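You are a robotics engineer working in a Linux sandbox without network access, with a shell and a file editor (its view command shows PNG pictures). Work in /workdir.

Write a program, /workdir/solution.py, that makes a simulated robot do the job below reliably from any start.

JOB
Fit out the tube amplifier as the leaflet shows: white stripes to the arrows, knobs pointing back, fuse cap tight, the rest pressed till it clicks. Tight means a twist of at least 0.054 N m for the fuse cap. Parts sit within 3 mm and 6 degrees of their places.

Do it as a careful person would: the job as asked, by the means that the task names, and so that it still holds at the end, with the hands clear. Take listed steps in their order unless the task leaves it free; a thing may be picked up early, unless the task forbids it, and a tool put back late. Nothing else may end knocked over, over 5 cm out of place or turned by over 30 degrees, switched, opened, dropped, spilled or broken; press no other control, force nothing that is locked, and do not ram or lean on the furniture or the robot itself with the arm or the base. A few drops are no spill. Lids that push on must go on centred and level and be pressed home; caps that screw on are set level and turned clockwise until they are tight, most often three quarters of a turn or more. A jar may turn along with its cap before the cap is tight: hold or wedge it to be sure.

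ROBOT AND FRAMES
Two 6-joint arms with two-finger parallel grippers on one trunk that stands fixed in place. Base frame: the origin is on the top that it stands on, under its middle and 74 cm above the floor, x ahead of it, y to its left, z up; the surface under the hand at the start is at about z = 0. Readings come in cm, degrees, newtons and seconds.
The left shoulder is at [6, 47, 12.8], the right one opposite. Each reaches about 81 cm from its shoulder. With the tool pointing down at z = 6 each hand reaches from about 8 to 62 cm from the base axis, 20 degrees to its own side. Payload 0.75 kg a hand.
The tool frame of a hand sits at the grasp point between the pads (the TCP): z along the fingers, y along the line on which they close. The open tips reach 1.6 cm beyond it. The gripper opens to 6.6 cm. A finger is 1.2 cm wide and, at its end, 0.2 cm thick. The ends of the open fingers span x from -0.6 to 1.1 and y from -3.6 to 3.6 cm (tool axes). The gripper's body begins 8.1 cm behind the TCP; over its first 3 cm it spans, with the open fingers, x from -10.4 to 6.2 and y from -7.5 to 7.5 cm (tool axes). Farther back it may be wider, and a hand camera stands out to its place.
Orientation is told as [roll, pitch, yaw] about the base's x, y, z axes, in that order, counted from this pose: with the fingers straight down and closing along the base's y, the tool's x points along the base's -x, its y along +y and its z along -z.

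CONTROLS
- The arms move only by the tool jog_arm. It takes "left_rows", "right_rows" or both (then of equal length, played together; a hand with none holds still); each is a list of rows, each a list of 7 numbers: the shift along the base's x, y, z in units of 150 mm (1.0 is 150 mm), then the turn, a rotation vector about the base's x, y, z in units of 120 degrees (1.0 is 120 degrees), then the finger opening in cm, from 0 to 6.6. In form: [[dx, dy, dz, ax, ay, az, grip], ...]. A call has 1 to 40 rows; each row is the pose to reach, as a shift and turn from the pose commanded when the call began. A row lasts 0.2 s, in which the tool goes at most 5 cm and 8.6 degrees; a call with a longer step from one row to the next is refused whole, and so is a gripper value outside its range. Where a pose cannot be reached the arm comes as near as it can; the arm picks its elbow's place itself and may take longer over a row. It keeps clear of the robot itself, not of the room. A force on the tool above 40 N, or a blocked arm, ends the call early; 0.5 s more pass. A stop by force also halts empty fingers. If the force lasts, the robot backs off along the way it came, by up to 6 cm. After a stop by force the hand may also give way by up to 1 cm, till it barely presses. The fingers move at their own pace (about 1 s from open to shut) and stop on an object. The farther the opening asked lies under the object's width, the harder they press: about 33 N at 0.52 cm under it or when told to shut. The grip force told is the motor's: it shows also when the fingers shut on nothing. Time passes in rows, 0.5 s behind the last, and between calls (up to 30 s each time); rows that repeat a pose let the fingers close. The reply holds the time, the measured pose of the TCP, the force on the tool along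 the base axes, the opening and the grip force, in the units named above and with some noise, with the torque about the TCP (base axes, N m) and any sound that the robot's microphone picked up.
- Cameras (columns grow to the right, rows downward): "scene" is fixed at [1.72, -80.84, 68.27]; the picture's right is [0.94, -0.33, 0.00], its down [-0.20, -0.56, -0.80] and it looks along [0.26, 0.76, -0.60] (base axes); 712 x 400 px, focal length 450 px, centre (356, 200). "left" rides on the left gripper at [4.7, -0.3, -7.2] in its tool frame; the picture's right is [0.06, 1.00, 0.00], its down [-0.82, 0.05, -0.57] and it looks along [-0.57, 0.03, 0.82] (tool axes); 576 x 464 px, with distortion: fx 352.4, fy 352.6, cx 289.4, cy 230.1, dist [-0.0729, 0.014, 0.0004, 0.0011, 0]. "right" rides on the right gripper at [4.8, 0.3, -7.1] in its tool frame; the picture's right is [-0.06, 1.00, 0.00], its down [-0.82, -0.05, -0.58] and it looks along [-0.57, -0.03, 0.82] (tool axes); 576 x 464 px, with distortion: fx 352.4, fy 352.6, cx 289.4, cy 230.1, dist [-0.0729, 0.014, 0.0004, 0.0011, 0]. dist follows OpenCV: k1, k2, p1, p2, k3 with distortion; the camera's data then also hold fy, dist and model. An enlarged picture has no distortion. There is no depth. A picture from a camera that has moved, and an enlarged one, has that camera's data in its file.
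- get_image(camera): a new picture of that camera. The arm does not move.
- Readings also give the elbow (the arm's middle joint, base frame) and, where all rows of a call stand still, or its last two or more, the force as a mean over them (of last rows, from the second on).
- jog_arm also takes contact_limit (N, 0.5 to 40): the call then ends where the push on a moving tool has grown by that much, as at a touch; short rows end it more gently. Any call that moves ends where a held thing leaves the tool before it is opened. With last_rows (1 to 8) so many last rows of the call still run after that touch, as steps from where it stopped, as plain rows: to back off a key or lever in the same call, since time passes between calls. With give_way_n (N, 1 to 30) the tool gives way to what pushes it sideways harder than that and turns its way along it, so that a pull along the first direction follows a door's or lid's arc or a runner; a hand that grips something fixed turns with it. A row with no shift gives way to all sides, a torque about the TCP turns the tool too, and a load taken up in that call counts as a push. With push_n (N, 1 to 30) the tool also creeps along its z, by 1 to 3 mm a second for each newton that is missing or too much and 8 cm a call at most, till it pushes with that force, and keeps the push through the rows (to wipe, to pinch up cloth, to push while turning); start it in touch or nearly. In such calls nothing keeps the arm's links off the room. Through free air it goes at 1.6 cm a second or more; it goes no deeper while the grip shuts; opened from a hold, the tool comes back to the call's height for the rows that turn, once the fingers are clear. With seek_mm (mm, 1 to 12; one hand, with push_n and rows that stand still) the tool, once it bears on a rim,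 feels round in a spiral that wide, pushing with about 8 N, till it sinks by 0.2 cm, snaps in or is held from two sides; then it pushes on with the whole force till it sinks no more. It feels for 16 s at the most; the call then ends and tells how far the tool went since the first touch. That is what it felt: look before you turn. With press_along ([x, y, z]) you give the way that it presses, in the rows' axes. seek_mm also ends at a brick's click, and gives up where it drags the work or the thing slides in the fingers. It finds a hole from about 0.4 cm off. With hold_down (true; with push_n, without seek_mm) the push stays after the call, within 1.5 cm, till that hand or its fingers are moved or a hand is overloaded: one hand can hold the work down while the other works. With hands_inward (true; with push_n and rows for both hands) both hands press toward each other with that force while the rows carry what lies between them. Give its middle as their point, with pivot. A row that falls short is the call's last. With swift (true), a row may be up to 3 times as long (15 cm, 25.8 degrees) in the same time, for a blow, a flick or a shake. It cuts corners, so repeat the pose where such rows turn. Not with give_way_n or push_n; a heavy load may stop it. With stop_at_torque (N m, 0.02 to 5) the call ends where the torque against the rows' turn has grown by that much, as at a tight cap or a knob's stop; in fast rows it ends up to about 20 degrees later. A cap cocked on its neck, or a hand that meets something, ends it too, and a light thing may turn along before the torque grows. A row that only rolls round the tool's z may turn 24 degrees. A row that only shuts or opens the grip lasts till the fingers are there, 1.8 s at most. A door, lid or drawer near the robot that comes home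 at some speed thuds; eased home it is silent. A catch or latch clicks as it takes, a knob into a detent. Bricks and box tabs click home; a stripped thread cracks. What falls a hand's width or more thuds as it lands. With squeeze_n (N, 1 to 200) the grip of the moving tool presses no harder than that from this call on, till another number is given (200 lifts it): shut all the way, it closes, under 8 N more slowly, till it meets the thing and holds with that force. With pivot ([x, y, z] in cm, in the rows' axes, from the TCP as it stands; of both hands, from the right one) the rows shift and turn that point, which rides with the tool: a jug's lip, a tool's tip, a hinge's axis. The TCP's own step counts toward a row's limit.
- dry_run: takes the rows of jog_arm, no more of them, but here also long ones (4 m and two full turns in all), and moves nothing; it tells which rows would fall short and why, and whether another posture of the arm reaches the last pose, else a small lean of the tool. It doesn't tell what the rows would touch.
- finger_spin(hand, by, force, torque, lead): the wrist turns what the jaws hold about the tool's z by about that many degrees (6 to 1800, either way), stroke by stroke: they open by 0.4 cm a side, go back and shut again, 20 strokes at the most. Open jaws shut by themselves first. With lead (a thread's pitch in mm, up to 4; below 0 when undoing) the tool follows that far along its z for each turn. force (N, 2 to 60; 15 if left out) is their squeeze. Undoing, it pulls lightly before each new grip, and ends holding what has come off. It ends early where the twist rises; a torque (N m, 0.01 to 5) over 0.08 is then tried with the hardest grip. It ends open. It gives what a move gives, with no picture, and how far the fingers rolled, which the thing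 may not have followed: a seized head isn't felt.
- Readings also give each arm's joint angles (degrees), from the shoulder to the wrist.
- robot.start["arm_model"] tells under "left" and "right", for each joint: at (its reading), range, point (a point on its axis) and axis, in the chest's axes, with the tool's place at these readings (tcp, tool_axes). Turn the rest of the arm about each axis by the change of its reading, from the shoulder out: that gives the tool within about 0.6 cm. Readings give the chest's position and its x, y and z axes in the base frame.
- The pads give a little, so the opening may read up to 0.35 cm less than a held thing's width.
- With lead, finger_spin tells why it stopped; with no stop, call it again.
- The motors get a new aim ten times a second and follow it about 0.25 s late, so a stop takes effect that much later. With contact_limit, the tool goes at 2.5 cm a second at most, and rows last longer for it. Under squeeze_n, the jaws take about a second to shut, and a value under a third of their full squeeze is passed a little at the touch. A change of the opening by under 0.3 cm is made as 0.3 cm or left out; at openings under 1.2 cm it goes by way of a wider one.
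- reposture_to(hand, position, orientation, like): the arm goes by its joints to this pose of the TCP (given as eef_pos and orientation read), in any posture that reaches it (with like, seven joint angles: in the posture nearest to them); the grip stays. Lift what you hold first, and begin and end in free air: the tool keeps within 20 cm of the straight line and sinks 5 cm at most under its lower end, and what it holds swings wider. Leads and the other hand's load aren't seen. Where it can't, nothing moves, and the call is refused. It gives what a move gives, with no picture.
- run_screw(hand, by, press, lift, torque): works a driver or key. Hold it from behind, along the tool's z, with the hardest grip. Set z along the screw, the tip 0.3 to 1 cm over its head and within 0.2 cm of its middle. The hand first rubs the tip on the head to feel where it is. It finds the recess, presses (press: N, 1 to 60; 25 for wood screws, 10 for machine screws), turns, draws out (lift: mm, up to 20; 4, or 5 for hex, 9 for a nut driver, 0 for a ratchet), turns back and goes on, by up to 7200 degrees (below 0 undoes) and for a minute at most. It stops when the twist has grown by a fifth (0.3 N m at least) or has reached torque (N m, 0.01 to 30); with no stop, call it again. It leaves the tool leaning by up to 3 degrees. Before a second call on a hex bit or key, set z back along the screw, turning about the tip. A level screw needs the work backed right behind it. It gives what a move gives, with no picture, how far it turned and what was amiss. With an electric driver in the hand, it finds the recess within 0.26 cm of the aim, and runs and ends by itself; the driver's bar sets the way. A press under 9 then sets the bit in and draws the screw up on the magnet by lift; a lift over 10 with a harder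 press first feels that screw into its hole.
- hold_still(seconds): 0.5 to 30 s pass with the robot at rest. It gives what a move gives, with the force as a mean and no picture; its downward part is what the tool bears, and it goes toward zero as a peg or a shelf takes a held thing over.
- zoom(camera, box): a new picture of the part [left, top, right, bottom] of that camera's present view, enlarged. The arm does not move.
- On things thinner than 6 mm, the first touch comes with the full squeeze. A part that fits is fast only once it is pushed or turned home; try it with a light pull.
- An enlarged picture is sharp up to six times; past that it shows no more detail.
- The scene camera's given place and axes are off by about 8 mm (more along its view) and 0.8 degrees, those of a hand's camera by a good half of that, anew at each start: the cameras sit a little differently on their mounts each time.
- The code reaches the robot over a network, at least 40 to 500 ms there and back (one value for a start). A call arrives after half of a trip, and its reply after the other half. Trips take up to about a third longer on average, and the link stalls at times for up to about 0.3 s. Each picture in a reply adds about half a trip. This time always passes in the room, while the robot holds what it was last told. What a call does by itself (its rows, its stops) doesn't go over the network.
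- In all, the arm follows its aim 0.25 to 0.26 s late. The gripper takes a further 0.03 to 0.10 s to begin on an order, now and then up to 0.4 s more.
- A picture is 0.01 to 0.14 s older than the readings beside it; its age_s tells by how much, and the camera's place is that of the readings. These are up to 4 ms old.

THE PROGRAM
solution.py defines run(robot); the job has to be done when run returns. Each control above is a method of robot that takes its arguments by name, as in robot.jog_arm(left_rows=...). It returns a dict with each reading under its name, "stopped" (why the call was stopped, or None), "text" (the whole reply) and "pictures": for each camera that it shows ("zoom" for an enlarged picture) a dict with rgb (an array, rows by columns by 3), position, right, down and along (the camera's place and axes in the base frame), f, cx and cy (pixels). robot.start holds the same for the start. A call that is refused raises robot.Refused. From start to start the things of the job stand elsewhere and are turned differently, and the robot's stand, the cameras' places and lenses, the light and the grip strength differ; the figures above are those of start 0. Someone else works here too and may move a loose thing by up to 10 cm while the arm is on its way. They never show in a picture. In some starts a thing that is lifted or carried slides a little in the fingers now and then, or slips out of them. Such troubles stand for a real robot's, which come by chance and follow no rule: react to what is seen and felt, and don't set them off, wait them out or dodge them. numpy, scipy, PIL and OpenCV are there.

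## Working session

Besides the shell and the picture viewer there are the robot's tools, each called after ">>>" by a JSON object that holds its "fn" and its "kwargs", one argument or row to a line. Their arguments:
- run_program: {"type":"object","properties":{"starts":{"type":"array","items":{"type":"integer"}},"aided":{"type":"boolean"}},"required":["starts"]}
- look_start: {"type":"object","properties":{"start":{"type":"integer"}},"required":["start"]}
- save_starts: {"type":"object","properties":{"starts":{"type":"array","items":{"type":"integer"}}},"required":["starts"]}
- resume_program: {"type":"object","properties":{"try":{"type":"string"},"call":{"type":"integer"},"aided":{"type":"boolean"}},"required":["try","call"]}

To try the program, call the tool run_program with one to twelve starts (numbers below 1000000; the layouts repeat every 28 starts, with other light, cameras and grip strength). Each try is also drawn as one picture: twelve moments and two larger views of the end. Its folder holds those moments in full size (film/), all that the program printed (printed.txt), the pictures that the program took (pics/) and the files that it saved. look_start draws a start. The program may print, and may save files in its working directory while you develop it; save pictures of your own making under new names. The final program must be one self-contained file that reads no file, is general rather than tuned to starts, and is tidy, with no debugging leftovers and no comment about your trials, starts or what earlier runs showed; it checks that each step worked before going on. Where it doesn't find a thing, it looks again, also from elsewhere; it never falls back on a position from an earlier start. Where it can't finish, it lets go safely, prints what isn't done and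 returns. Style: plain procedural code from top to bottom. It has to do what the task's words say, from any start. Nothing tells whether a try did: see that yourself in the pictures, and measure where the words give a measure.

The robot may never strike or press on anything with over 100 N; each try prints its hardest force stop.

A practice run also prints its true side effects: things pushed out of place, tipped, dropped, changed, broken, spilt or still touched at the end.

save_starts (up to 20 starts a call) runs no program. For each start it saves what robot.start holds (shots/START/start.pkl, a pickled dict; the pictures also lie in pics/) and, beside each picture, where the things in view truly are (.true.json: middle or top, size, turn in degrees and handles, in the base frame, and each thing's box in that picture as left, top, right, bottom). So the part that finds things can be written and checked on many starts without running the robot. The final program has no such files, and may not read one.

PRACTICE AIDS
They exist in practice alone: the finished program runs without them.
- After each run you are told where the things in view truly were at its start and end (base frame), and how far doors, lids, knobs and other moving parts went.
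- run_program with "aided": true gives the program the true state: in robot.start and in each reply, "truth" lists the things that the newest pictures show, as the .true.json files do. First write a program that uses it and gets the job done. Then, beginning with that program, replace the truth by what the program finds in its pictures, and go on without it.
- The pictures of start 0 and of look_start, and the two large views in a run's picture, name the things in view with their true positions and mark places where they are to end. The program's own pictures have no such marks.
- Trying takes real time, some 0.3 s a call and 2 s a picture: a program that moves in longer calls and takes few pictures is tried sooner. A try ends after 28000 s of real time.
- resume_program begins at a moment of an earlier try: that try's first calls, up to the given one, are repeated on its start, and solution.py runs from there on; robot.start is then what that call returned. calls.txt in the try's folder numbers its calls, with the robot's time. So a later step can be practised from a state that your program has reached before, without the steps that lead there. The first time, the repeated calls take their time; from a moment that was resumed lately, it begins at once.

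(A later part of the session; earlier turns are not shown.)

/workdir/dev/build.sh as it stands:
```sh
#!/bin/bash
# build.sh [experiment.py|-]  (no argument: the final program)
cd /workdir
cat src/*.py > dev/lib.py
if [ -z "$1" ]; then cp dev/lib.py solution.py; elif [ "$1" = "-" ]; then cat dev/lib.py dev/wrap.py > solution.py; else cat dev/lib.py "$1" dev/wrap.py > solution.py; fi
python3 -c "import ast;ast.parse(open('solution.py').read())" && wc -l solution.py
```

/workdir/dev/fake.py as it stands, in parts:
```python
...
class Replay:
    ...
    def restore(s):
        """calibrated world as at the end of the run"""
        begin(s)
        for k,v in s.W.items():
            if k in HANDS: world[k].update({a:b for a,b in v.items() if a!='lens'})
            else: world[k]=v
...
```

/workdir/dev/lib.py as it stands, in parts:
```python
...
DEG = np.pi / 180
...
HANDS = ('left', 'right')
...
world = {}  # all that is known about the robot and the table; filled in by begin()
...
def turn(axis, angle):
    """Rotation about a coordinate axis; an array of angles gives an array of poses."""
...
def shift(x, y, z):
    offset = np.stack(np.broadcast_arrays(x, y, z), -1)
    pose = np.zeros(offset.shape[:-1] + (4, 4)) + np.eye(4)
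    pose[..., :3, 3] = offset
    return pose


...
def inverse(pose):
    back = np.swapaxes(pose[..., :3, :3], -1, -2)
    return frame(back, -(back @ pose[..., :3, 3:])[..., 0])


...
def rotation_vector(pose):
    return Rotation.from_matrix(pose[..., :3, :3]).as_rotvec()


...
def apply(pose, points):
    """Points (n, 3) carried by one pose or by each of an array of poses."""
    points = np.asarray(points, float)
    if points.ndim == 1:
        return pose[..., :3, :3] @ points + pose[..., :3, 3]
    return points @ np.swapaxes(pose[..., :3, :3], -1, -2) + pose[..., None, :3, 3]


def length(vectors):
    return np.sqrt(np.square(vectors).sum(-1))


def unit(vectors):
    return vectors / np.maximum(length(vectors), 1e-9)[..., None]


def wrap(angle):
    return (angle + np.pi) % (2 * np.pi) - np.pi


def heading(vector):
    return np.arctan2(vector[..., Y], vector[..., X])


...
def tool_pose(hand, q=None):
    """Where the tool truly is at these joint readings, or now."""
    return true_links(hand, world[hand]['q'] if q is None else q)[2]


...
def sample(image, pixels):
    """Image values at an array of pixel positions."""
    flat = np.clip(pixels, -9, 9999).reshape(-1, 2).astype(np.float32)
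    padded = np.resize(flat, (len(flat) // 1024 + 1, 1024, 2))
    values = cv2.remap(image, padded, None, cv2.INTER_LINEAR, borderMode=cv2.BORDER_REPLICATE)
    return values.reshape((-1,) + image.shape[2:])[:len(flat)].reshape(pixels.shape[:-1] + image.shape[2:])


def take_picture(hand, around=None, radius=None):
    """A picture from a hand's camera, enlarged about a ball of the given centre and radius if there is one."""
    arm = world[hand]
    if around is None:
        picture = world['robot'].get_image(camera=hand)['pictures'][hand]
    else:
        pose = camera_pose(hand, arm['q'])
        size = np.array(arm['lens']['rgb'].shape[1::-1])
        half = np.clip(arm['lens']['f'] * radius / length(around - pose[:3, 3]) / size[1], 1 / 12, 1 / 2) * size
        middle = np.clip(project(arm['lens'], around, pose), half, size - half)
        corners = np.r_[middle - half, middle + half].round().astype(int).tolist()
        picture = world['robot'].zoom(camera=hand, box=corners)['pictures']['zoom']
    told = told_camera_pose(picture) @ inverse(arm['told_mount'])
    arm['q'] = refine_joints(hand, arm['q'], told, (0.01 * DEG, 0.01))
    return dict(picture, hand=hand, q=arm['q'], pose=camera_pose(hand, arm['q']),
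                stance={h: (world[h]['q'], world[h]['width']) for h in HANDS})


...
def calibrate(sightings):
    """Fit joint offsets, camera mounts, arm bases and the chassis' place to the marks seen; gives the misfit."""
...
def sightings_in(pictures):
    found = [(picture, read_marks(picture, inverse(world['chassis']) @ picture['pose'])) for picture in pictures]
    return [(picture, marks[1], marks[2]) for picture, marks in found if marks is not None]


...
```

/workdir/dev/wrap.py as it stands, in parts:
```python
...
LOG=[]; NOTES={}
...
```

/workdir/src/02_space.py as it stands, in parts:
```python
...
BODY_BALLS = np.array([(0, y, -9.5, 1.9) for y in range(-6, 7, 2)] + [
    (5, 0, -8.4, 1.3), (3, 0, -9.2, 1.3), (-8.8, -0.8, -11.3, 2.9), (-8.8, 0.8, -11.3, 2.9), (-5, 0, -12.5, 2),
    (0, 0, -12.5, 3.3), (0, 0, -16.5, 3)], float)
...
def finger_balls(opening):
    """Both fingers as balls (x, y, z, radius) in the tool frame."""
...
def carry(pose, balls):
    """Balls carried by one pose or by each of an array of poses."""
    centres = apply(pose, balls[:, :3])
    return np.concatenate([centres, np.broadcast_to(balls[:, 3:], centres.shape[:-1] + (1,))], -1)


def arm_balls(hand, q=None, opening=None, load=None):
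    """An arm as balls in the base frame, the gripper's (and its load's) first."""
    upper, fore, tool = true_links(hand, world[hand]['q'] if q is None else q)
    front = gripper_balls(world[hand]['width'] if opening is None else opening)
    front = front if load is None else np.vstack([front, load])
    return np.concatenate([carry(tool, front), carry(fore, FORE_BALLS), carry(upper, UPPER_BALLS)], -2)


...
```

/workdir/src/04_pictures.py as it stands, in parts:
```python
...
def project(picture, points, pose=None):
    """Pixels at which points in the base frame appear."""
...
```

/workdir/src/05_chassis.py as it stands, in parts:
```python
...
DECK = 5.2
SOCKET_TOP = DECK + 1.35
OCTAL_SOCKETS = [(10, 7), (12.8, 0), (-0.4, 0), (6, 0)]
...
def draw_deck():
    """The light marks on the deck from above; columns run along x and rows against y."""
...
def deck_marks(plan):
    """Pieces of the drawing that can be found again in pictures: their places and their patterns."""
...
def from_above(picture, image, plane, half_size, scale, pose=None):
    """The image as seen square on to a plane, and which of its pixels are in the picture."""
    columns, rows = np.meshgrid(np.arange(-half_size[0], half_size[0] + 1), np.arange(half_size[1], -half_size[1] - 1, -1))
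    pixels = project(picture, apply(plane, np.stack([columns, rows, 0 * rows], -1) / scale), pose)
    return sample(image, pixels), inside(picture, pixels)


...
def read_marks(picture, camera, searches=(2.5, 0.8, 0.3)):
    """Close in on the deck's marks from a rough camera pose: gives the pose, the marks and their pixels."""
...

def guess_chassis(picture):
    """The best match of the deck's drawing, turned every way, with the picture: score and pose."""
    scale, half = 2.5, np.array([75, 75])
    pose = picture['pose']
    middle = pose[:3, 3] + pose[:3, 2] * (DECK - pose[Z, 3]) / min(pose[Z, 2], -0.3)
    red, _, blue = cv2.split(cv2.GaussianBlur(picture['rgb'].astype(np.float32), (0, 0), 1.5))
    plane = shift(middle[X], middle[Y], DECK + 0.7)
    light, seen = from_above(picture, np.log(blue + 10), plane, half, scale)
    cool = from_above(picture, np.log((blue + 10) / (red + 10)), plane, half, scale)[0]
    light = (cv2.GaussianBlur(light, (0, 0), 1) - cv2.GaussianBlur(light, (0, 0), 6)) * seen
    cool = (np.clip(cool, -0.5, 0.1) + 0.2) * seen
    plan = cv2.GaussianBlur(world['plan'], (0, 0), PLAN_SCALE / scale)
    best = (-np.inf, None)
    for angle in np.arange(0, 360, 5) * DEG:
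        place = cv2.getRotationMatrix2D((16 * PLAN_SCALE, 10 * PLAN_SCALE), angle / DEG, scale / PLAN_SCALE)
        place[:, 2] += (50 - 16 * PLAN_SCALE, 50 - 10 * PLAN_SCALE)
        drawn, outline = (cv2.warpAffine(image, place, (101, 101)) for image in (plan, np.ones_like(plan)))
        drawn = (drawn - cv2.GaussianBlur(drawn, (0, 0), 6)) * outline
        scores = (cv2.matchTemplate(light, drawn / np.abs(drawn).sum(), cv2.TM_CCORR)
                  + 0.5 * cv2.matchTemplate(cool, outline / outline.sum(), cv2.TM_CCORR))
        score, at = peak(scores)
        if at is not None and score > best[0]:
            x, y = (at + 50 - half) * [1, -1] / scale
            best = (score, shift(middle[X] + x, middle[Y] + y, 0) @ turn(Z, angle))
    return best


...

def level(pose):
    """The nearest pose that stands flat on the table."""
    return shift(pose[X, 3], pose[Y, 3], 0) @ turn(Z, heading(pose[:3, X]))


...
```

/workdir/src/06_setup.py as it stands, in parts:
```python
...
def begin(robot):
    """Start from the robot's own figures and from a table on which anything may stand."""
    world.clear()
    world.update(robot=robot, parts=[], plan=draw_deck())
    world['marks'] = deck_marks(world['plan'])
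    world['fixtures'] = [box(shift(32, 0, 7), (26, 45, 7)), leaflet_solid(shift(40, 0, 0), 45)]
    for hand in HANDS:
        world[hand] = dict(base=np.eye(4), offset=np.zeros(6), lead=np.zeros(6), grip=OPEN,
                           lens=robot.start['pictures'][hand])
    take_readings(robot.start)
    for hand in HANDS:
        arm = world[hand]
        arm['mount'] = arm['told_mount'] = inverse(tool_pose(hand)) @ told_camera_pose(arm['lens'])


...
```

```bash
cd /workdir && python3 - <<'E'
p='src/05_chassis.py'; s=open(p).read()
a=s.index('def guess_chassis('); b=s.index('def level(')
s=s[:a]+'''def socket_discs(picture):
    """Places at which the picture shows something like the light disc of an octal socket."""
    scale, half, pose = 8, np.array([240, 240]), picture['pose']
    middle = pose[:3, 3] + pose[:3, Z] * (SOCKET_TOP - pose[Z, 3]) / min(pose[Z, Z], -0.3)
    plane = shift(middle[X], middle[Y], SOCKET_TOP)
    view, seen = from_above(picture, picture['rgb'].astype(np.float32).mean(2), plane, half, scale)
    radius = length(np.mgrid[-17:18, -17:18].T) / scale
    disc = cv2.GaussianBlur(((radius > 0.5) & (radius < 1.64)).astype(np.float32), (0, 0), 1)
    scores = cv2.matchTemplate(view * seen, disc, cv2.TM_CCOEFF_NORMED)
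    rows, columns = np.nonzero((scores > 0.5) & (scores == cv2.dilate(scores, np.ones((21, 21)))))
    best = np.argsort(-scores[rows, columns])[:8]
    return middle[:2] + (np.c_[columns, rows][best] + 17 - half) * [1, -1] / scale


def guess_chassis(picture):
    """Chassis poses that put two or more sockets on discs in the picture, the likeliest first."""
    discs, sockets = socket_discs(picture), np.array(OCTAL_SOCKETS)
    guesses = []
    for (a, b), (c, d) in itertools.product(itertools.combinations(sockets, 2), itertools.permutations(discs, 2)):
        if abs(length(d - c) / length(b - a) - 1) < 0.12:
            pose = shift(*(c + d) / 2, 0) @ turn(Z, heading(d - c) - heading(b - a)) @ shift(*-(a + b) / 2, 0)
            misses = length(apply(pose, np.c_[sockets, np.zeros(4)])[:, None, :2] - discs).min(1)
            guesses.append((np.minimum(misses, 1.5).sum(), pose))
    return [pose for _, pose in sorted(guesses, key=lambda guess: guess[0])]


def find_chassis(pictures):
    """The chassis' pose from whichever of the pictures shows most of its marks, or None."""
    best, most = None, 7
    for picture in pictures:
        for guess in guess_chassis(picture)[:4]:
            found = read_marks(picture, inverse(guess) @ picture['pose'])
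            if found is not None and len(found[1]) > most:
                best, most = level(picture['pose'] @ inverse(found[0]) @ shift(0, 0, DECK)), len(found[1])
    return best


'''+s[b:]
open(p,'w').write(s)
p='src/06_setup.py'; s=open(p).read()
s=s.replace("""    world.update(robot=robot, parts=[], plan=draw_deck())
    world['marks'] = deck_marks(world['plan'])
""","""    world.update(robot=robot, parts=[], marks=deck_marks(draw_deck()))
""")
open(p,'w').write(s)
E
dev/build.sh dev/e4.py; cd dev && cat > t13.py <<'E'
from fake import *
for run in sorted(glob.glob('../runs/01[34]_*')):
    r=Replay(run); begin(r); out=[]
    tr=[t for t in r.LOG[0][2]['truth'] if 'chassis' in t['name']][0]
    for i in list(r.F)[:14]:
        p=r.picture(i); G=guess_chassis(p)
        if not G: continue
        g=G[0]; f=read_marks(p,inverse(g)@p['pose'])
        out.append(f"{length(g[:2,3]-tr['centre'][:2]):.0f}/{wrap(heading(g[:3,0])-tr['yaw']*DEG)/DEG:.0f}/{len(f[1]) if f else 0}")
    print(run[8:],*out)
E
python3 t13.py
```

```text
890 solution.py
013_start0 27/86/0 6/-178/0 18/86/0 25/120/0 66/40/0 18/-86/0 39/9/0 25/180/0 17/-77/0 64/68/0
013_start3 36/101/0 5/-70/0 31/90/0 10/177/0 31/-164/0 1/-2/16 22/14/0 63/-91/0
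014_start1 34/29/0 31/-74/0 26/-50/0 15/-60/0 29/0/0 17/51/0 22/-80/0 32/-51/0 26/99/0 15/-1/0 44/-99/0
014_start11 58/75/0 24/117/0 24/179/0 24/-73/0 26/52/0 65/139/0 42/8/0 37/-113/0 18/-65/0 45/86/0
014_start12 40/90/0 38/-123/0 13/-31/0 55/50/0 1/2/9 57/119/0 23/95/0
014_start13 36/-29/0 25/57/0 19/-119/0 58/176/0 39/-155/0 57/-160/0 19/94/0
014_start14 53/72/0 38/110/0 37/47/0 18/50/0 29/158/0 18/169/0 1/1/10 1/2/17 16/-29/0 12/-179/0
014_start21 28/15/0 17/-151/0 34/8/0 13/-128/0 2/-2/15 2/-2/19 72/-178/0
014_start22 28/78/0 22/-82/0 18/-70/0 1/-1/11 12/-98/0 51/-88/0 59/79/0 6/-0/4 1/-0/10 73/-88/0
014_start24 43/-70/0 36/57/0 41/26/0 56/13/0 0/1/11 1/1/7 32/79/0 26/-79/0 44/-33/0
014_start26 19/44/0 67/-29/0 23/-92/0 1/1/8 15/-60/0 1/2/13
014_start4 27/0/0 20/60/0 12/127/0 55/-1/0 2/2/11 2/-2/7 2/1/20 39/-47/0
014_start6 48/-0/0 5/2/0 26/0/0 1/-174/0 59/-148/0 71/-138/0 1/-2/6 1/-3/15 16/-34/0 60/3/0
014_start9 14/48/0 25/-138/0 16/-26/0 77/108/0 68/65/0 3/-2/8 2/-2/15
```

```bash
cd /workdir && python3 - <<'E'
p='src/05_chassis.py'; s=open(p).read()
a=s.index('    view, seen = from_above(picture, picture'); b=s.index('def guess_chassis(')
s=s[:a]+'''    view, seen = from_above(picture, picture['rgb'].astype(np.float32).mean(2), plane, half, scale)
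    light = np.log(cv2.GaussianBlur(view, (0, 0), 1) + 10)
    angles = np.arange(0, 360, 30) * DEG
    rims = [[np.roll(light, (radius * scale * way).round().astype(int), (0, 1)) for radius in (1.25, 2.1)]
            for way in np.c_[np.cos(angles), np.sin(angles)]]
    scores = cv2.GaussianBlur(np.sort([inner - outer for inner, outer in rims], 0)[1] * seen, (0, 0), 1.5)
    rows, columns = np.nonzero((scores > 0.12) & (scores == cv2.dilate(scores, np.ones((21, 21)))))
    best = np.argsort(-scores[rows, columns])[:6]
    return middle[:2] + (np.c_[columns, rows][best] - half) * [1, -1] / scale


'''+s[b:]
open(p,'w').write(s)
E
dev/build.sh dev/e4.py; cd dev; python3 t13.py
```

```text
892 solution.py
013_start0 3/0/0 1/2/11 2/1/20 5/-178/0
013_start3 2/-2/10 1/-2/16 0/-2/18 1/-1/9
014_start1 1/2/9 0/2/17 1/1/15
014_start11 1/-1/16 1/0/7 7/177/0 0/-2/20 0/-2/13
014_start12 2/2/17 1/1/9 1/1/9 1/1/19 6/-180/0
014_start13 1/-3/7 1/-3/17 0/-3/13
014_start14 1/2/10 1/1/17 0/1/17 13/-179/0
014_start21 1/-2/14 2/-2/15 13/177/0 2/-3/19
014_start22 2/-1/18 1/-1/11 6/-0/4 1/-0/10 0/-0/8
014_start24 1/-2/7 1/-3/20 0/1/11 1/1/7 1/1/18 18/-180/0
014_start26 1/2/8 1/2/17 1/2/17 1/2/13
014_start4 1/-2/20 2/2/11 2/-2/7 2/1/20 3/0/9
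014_start6 4/2/0 1/2/19 1/-1/6 1/-3/5 1/-3/15 2/-2/8
014_start9 1/2/11 3/-2/8 2/-3/15 15/-116/0
```

```bash
cd /workdir && cat >> src/04_pictures.py <<'E'
def outline_mask(picture, balls, grow=0.0):
    """Pixels covered by the convex hull of some balls; those beside or behind the camera are left out."""
    pose = picture['pose']
    mask = np.zeros(picture['rgb'].shape[:2], np.uint8)
    angles = np.arange(0, 360, 30) * DEG
    sight = unit(balls[:, :3] - pose[:3, 3])
    across = unit(np.cross(sight, pose[:3, Y]))
    rims = balls[:, None, :3] + (balls[:, 3] + grow)[:, None, None] * (
        np.cos(angles)[:, None] * across[:, None] + np.sin(angles)[:, None] * np.cross(sight, across)[:, None])
    rims = rims[unit(rims - pose[:3, 3]) @ pose[:3, Z] > 0.3]
    if len(rims) > 2:
        cv2.fillConvexPoly(mask, cv2.convexHull(project(picture, rims).round().astype(np.int32)), 1)
    return mask > 0


def robot_mask(picture, grow=0.15):
    """Pixels in which the robot's fingers and arms hide the scene."""
    if 'robot' not in picture:
        picture['robot'] = np.zeros(picture['rgb'].shape[:2], bool)
        for hand, (q, width) in picture['stance'].items():
            fingers = np.split(carry(tool_pose(hand, q), finger_balls(width)), 2)
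            for finger in fingers:
                picture['robot'] |= outline_mask(picture, finger, grow)
            others = arm_balls(hand, q, width)[2 * len(fingers[0]):]
            for ball in others[len(BODY_BALLS) if hand == picture['hand'] else 0:]:
                picture['robot'] |= outline_mask(picture, ball[None], 1.0)
    return picture['robot']


E
dev/build.sh dev/e4.py; cd dev; cat > data.py <<'E'
from fake import *
RUNS=['013_start0','013_start3']+['014_start%d'%n for n in (1,4,6,9,11,12,21,22,24)]
KIND={'fil':'capacitor','bro':'rectifier','bla':'power','sma':'preamp','tub':'shield','fus':'cap','pil':'jewel','poi':'knob','gla':'fuse','dri':'block','amp':'amp'}
def opened(run):
    r=Replay('/workdir/runs/'+run); r.restore(); T=r.N['truth']
    ch=[t for t in T if 'chassis' in t['name']][0]
    W=world['chassis']@inverse(shift(*ch['centre'][:2],0)@turn(Z,ch['yaw']*DEG))
    for t in T: t['at']=apply(W,t['centre']); t['kind']='leaflet' if 'leaf' in t['name'] else KIND[t['name'][:3]]
    return r,T
E
cat > t14.py <<'E'
from data import *
ims=[];ms=[]
for run in ('014_start9','014_start24'):
    r,T=opened(run); P=[r.picture(i) for i in list(r.F)[:30]]
    st=[]
    for p in P[:14]:
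        m=robot_mask(p); im=p['rgb'].astype(np.float32); im[m]=np.nan
        v,seen=from_above(p,im,shift(30,0,0)@turn(Z,-np.pi/2),np.array([420,280]),7); v[~seen]=np.nan
        st.append(v)
    st=np.array(st); ims.append(np.nan_to_num(np.nanmedian(st,0))[:,:,::-1].astype(np.uint8))
    for p in (P[0],P[9]):
        o=p['rgb'][:,:,::-1].copy(); cv2.drawContours(o,cv2.findContours(robot_mask(p).astype(np.uint8),0,1)[0],-1,(0,255,0)); ms.append(cv2.resize(o,(420,338)))
cv2.imwrite('../view/a.png',np.vstack([np.hstack(ims)[:,:1680],np.hstack(ms)]))
E
python3 t14.py 2>&1 | grep -v -i warn
```

```text
921 solution.py
  st=np.array(st); ims.append(np.nan_to_num(np.nanmedian(st,0))[:,:,::-1].astype(np.uint8))
```

View /workdir/view/a.png

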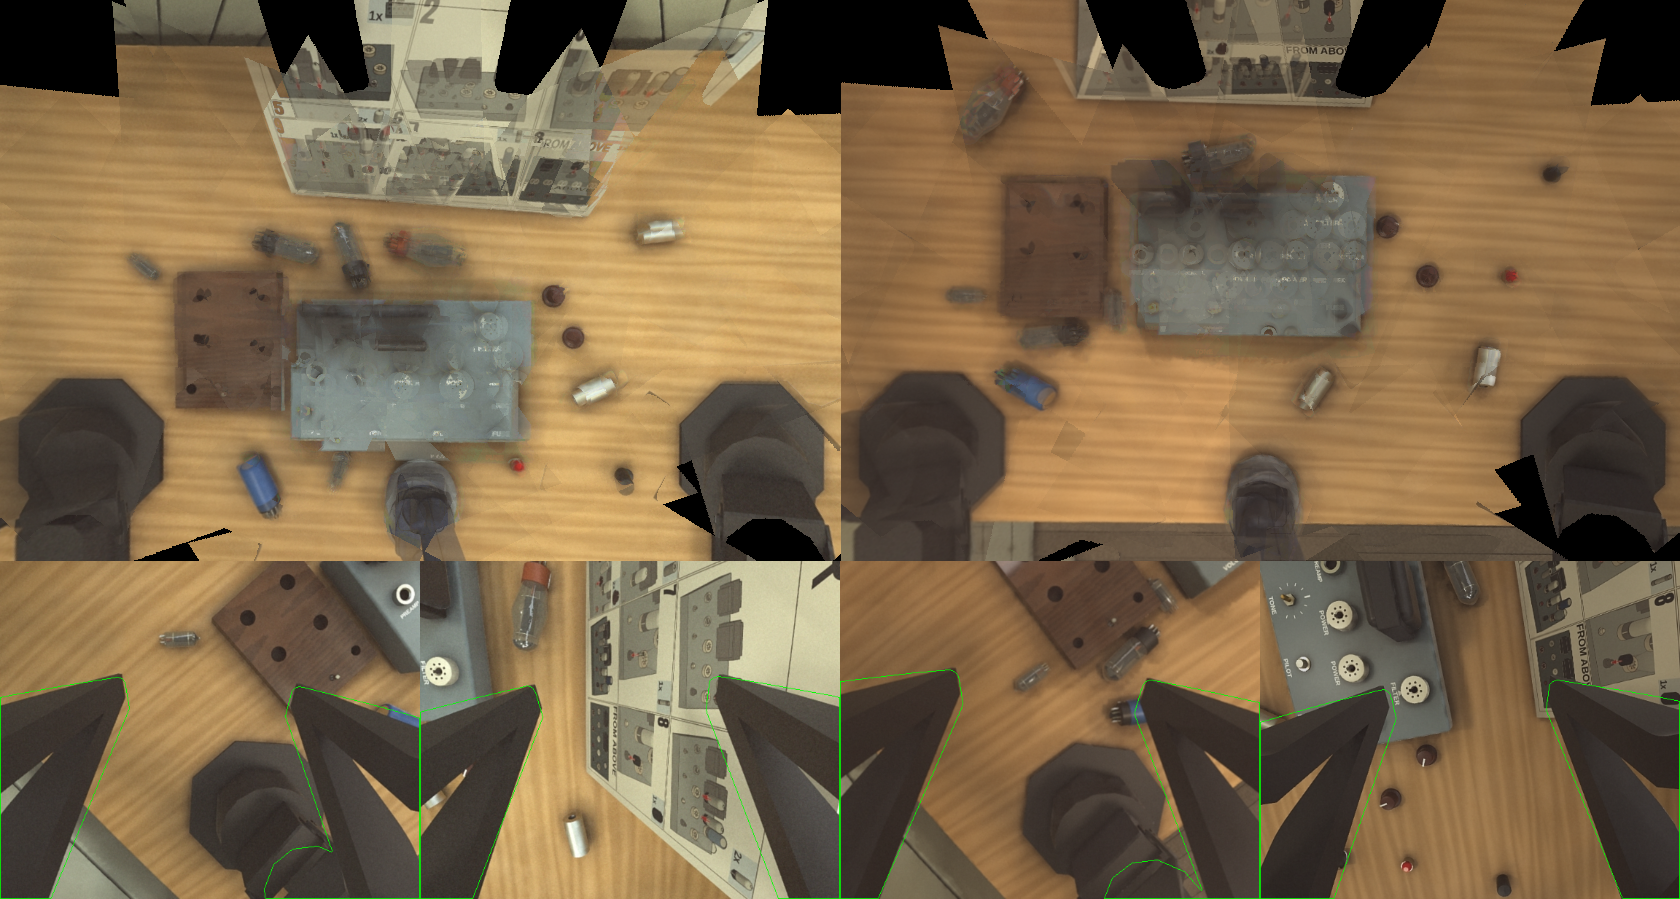

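```bash
cd /workdir/dev; cat > t15.py <<'E'
from data import *
ims=[]
for run in RUNS:
    r,T=opened(run); P=[r.picture(i) for i in list(r.F)[:30]]
    for h in HANDS:
        Q=[p for p in P if p['hand']==h]; im=np.percentile([p['rgb'].mean(2) for p in Q],75,axis=0).astype(np.float32)
        p=dict(Q[0],pose=world[h]['mount'])
        v,_=from_above(p,im,shift(0,0,1.6)@turn(Z,-np.pi/2)@turn(Y,np.pi),np.array([180,60]),40)
        d=inverse(world[h]['told_mount'])@world[h]['mount']
        o=cv2.cvtColor(np.clip(v*1.5,0,255).astype(np.uint8),cv2.COLOR_GRAY2BGR)
        for y in(-3.3,3.3): cv2.line(o,(int(180+y*40),0),(int(180+y*40),120),(0,255,0))
        for x in(-.6,.6): cv2.line(o,(0,int(60+x*40)),(360,int(60+x*40)),(0,255,0))
        cv2.putText(o,run[9:]+h[0]+str((d[:3,3]*10).round(1)),(70,15),0,.4,(0,0,255)); ims.append(o)
        print(run,h,world[h]['told_mount'][:3,3],world[h]['mount'][:3,3],rotation_vector(d)/DEG,world[h]['offset']/DEG)
ims+=[ims[0]*0]*2
cv2.imwrite('../view/a.png',np.vstack([np.hstack(ims[i:i+4]) for i in range(0,24,4)]))
E
python3 t15.py 2>&1 | head -12
```

```text
013_start0 left [ 4.73 -0.19 -7.08] [ 4.82 -0.31 -8.11] [ 0.13 -0.05 -0.07] [ 0.08 -0.73  0.38  0.57  1.52 -1.5 ]
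013_start0 right [ 4.7   0.13 -7.12] [ 4.7  -0.05 -6.89] [-0.03 -0.33 -0.08] [-0.25 -0.26 -0.2   2.33  0.43  2.09]
013_start3 left [ 4.8  -0.25 -7.1 ] [ 5.16  0.01 -7.07] [ 0.01  0.   -0.1 ] [ 1.59 -0.17 -0.4  -4.1   1.71 -0.39]
013_start3 right [ 4.67  0.2  -7.14] [ 4.62  0.24 -7.65] [-0.08 -0.37 -0.38] [-0.05 -0.16 -0.01  1.73 -0.47 -2.24]
014_start1 left [ 4.78 -0.22 -7.11] [ 5.23 -0.42 -7.78] [-0.11 -0.    0.09] [-0.43  0.53  0.36  3.16  2.04  0.79]
014_start1 right [ 4.64  0.15 -7.12] [ 4.58  0.33 -7.17] [-0.5   0.07  0.1 ] [ 0.79  0.21  0.08 -0.27 -0.32  2.08]
014_start4 left [ 4.75 -0.38 -7.06] [ 4.96 -0.5  -7.86] [-0.35  0.26  0.2 ] [-0.19  0.34 -0.93  0.35 -1.19 -0.37]
014_start4 right [ 4.79  0.45 -7.13] [ 5.3   0.34 -7.16] [-0.23  0.15  0.19] [ 0.94  0.26  0.25 -3.9  -1.97  0.72]
014_start6 left [ 4.86 -0.27 -7.06] [ 4.23 -0.54 -6.4 ] [0.14 0.2  0.33] [0.38 0.16 0.1  0.29 1.17 2.16]
014_start6 right [ 4.47  0.33 -6.97] [ 5.36  0.44 -7.95] [-0.28  0.24 -0.01] [ 0.73  0.26  0.04 -0.87 -0.13 -3.4 ]
014_start9 left [ 4.79 -0.32 -7.11] [ 4.89 -0.22 -7.28] [-0.31  0.11  0.12] [ 0.36  0.49 -0.27 -2.39  0.65  1.46]
014_start9 right [ 4.75  0.42 -7.14] [ 4.67  0.69 -6.85] [-0.52 -0.35 -0.42] [ 0.33 -0.01  0.75 -2.12  1.34 -1.79]
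```

View /workdir/view/a.png

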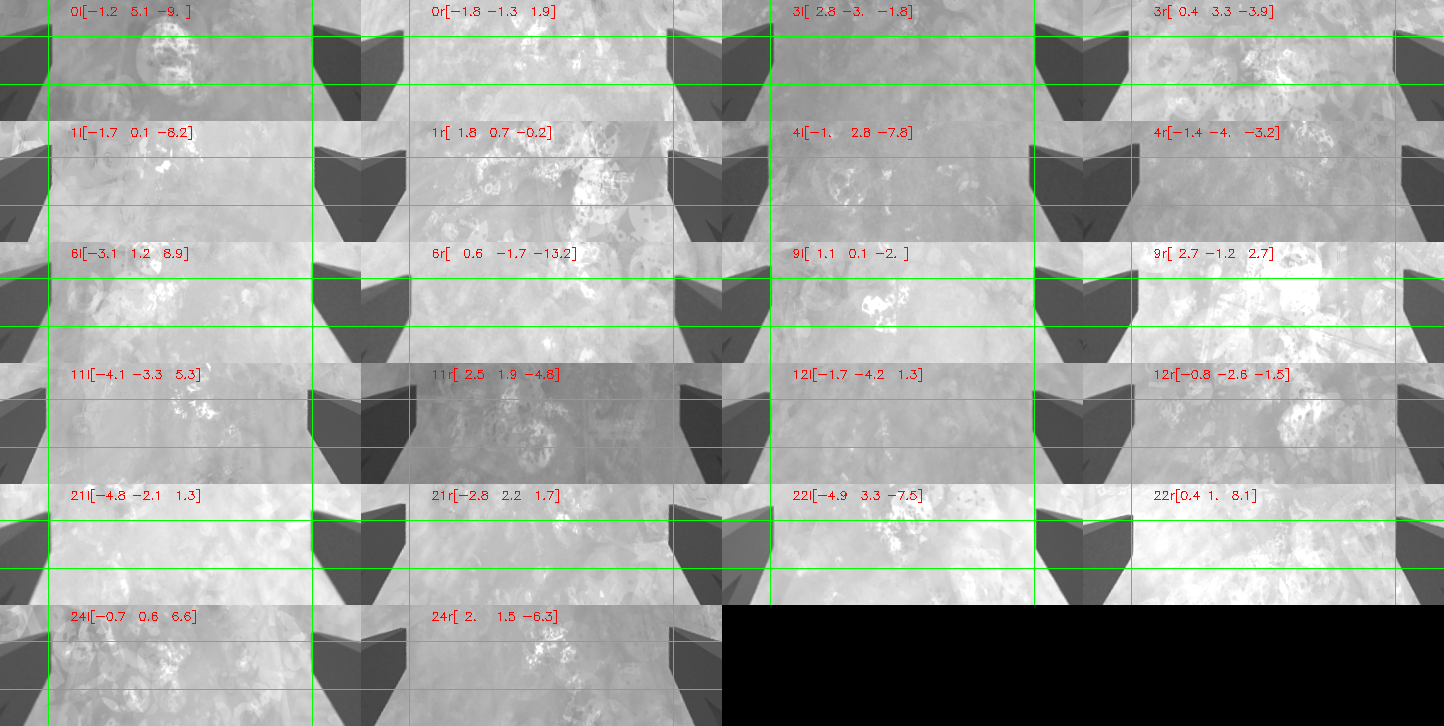

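```bash
cd /workdir/dev; cat > t16.py <<'E'
from data import *
def tips(h,Q):
    im=np.percentile([p['rgb'].mean(2) for p in Q],75,axis=0).astype(np.float32); p=dict(Q[0],pose=world[h]['mount']); out=[]
    ys=np.arange(2.6,4.0,.01); xs=np.arange(0.2,1.6,.01)
    for s in(-1,1):
        Xg,Yg=np.meshgrid(np.linspace(.25,.5,6),ys); g=sample(im,project(p,np.stack([Xg,s*Yg,Xg*0+1.6],-1))).mean(1)
        d=-np.gradient(cv2.GaussianBlur(g,(0,0),3).ravel()); y=ys[d.argmax()]
        Yg,Xg=np.meshgrid(y+np.linspace(.1,.25,6),xs); g=sample(im,project(p,np.stack([Xg,s*Yg,Xg*0+1.6],-1))).mean(1)
        d=np.gradient(cv2.GaussianBlur(g,(0,0),3).ravel()); out.append((xs[d.argmax()],s*y,1.6))
    return np.array(out),project(p,np.array(out))
import lib
for run in RUNS:
    r,T=opened(run); P=[r.picture(i) for i in list(r.F)[:30]]; S=sightings_in(P)
    osolve=lib.solve; keep={}
    tp={h:tips(h,[p for p in P if p['hand']==h]) for h in HANDS}
    def spy(res,size,**kw):
        def res2(v):
            a=res(v); keep['a']=a
            if not keep.get('on'): return a
            return np.r_[a,np.concatenate([(project(world[h]['lens'],[(.85,-3.3,1.6),(.85,3.3,1.6)],world[h]['mount'])-tp[h][1]).ravel()/.05 for h in HANDS])]
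        kw['outlier']=1e3
        v,c=osolve(res2,size,**kw); keep['c']=c; res2(v); return v,c
    lib.solve=spy; m0=calibrate(S); chi0=np.minimum(keep['a']**2,16).sum(); sd=np.sqrt(np.diag(keep['c']))[9:12]*[.35,.35,.8]
    keep['on']=1; m1=calibrate(S); chi1=np.minimum(keep['a']**2,16).sum(); lib.solve=osolve
    print(run[9:],*[f"{h[0]} x{tp[h][0][:,0]} y{tp[h][0][:,1].mean():.2f} w{np.ptp(tp[h][0][:,1]):.2f}" for h in HANDS],f'{m0:.2f} {m1:.2f} chi {chi0:.0f} {chi1:.0f} n{len(keep["a"])}',sd*10)
E
python3 t16.py
```

```text
0 l x[0.9  0.88] y0.04 w6.51 r x[0.74 0.79] y-0.16 w6.58 0.30 0.54 chi 166 536 n722 [0.51 0.21 0.15]
3 l x[0.92 0.91] y0.04 w6.53 r x[0.74 0.75] y-0.06 w6.61 0.28 0.39 chi 123 275 n716 [0.57 0.24 0.16]
1 l x[0.9  0.86] y0.06 w6.56 r x[0.77 0.77] y-0.11 w6.55 0.27 0.55 chi 121 495 n702 [0.56 0.21 0.19]
4 l x[0.9  0.89] y-0.09 w6.52 r x[0.93 0.89] y0.17 w6.55 0.25 0.52 chi 116 488 n760 [0.53 0.19 0.13]
6 l x[0.98 0.99] y0.03 w6.52 r x[0.68 0.66] y0.03 w6.59 0.28 0.50 chi 145 488 n758 [0.45 0.18 0.11]
9 l x[0.91 0.88] y0.00 w6.57 r x[0.8  0.82] y0.18 w6.63 0.36 0.60 chi 209 599 n698 [0.52 0.18 0.13]
11 l x[0.88 0.83] y-0.09 w6.54 r x[0.95 0.96] y0.16 w6.59 0.34 0.59 chi 236 566 n716 [0.5  0.18 0.15]
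12 l x[0.77 0.81] y-0.02 w6.55 r x[0.97 0.97] y0.06 w6.56 0.30 0.42 chi 172 348 n760 [0.52 0.19 0.13]
21 l x[0.79 0.83] y0.01 w6.52 r x[1.01 0.99] y-0.11 w6.58 0.26 0.54 chi 131 501 n766 [0.51 0.19 0.12]
22 l x[0.95 0.88] y0.05 w6.55 r x[0.73 0.69] y0.02 w6.57 0.26 0.47 chi 112 444 n714 [0.53 0.22 0.17]
24 l x[0.82 0.82] y0.02 w6.52 r x[0.93 0.95] y-0.09 w6.57 0.26 0.49 chi 152 430 n766 [0.46 0.19 0.11]
```

```bash
cd /workdir && ls && wc -l src/* dev/*.py
```

```text
dev
pics
runs
shots
solution.py
src
start0
view
   175 src/01_geometry.py
   123 src/02_space.py
   160 src/03_motion.py
   101 src/04_pictures.py
   218 src/05_chassis.py
    79 src/06_setup.py
     9 dev/data.py
    25 dev/dl.py
    16 dev/e1.py
    17 dev/e2.py
    55 dev/e3.py
    31 dev/e4.py
    62 dev/fake.py
    31 dev/kin.py
    37 dev/lay.py
   856 dev/lib.py
    21 dev/mont.py
    18 dev/mt.py
    89 dev/sfm.py
    11 dev/t1.py
    12 dev/t10.py
    12 dev/t11.py
    11 dev/t12.py
    10 dev/t13.py
    13 dev/t14.py
    16 dev/t15.py
    25 dev/t16.py
     7 dev/t2.py
    12 dev/t3.py
    22 dev/t4.py
    37 dev/t5.py
     6 dev/t6.py
    58 dev/t7.py
    55 dev/t8.py
    19 dev/t9.py
    34 dev/wrap.py
    50 dev/x2.py
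    42 dev/xlib.py
  2575 total
```

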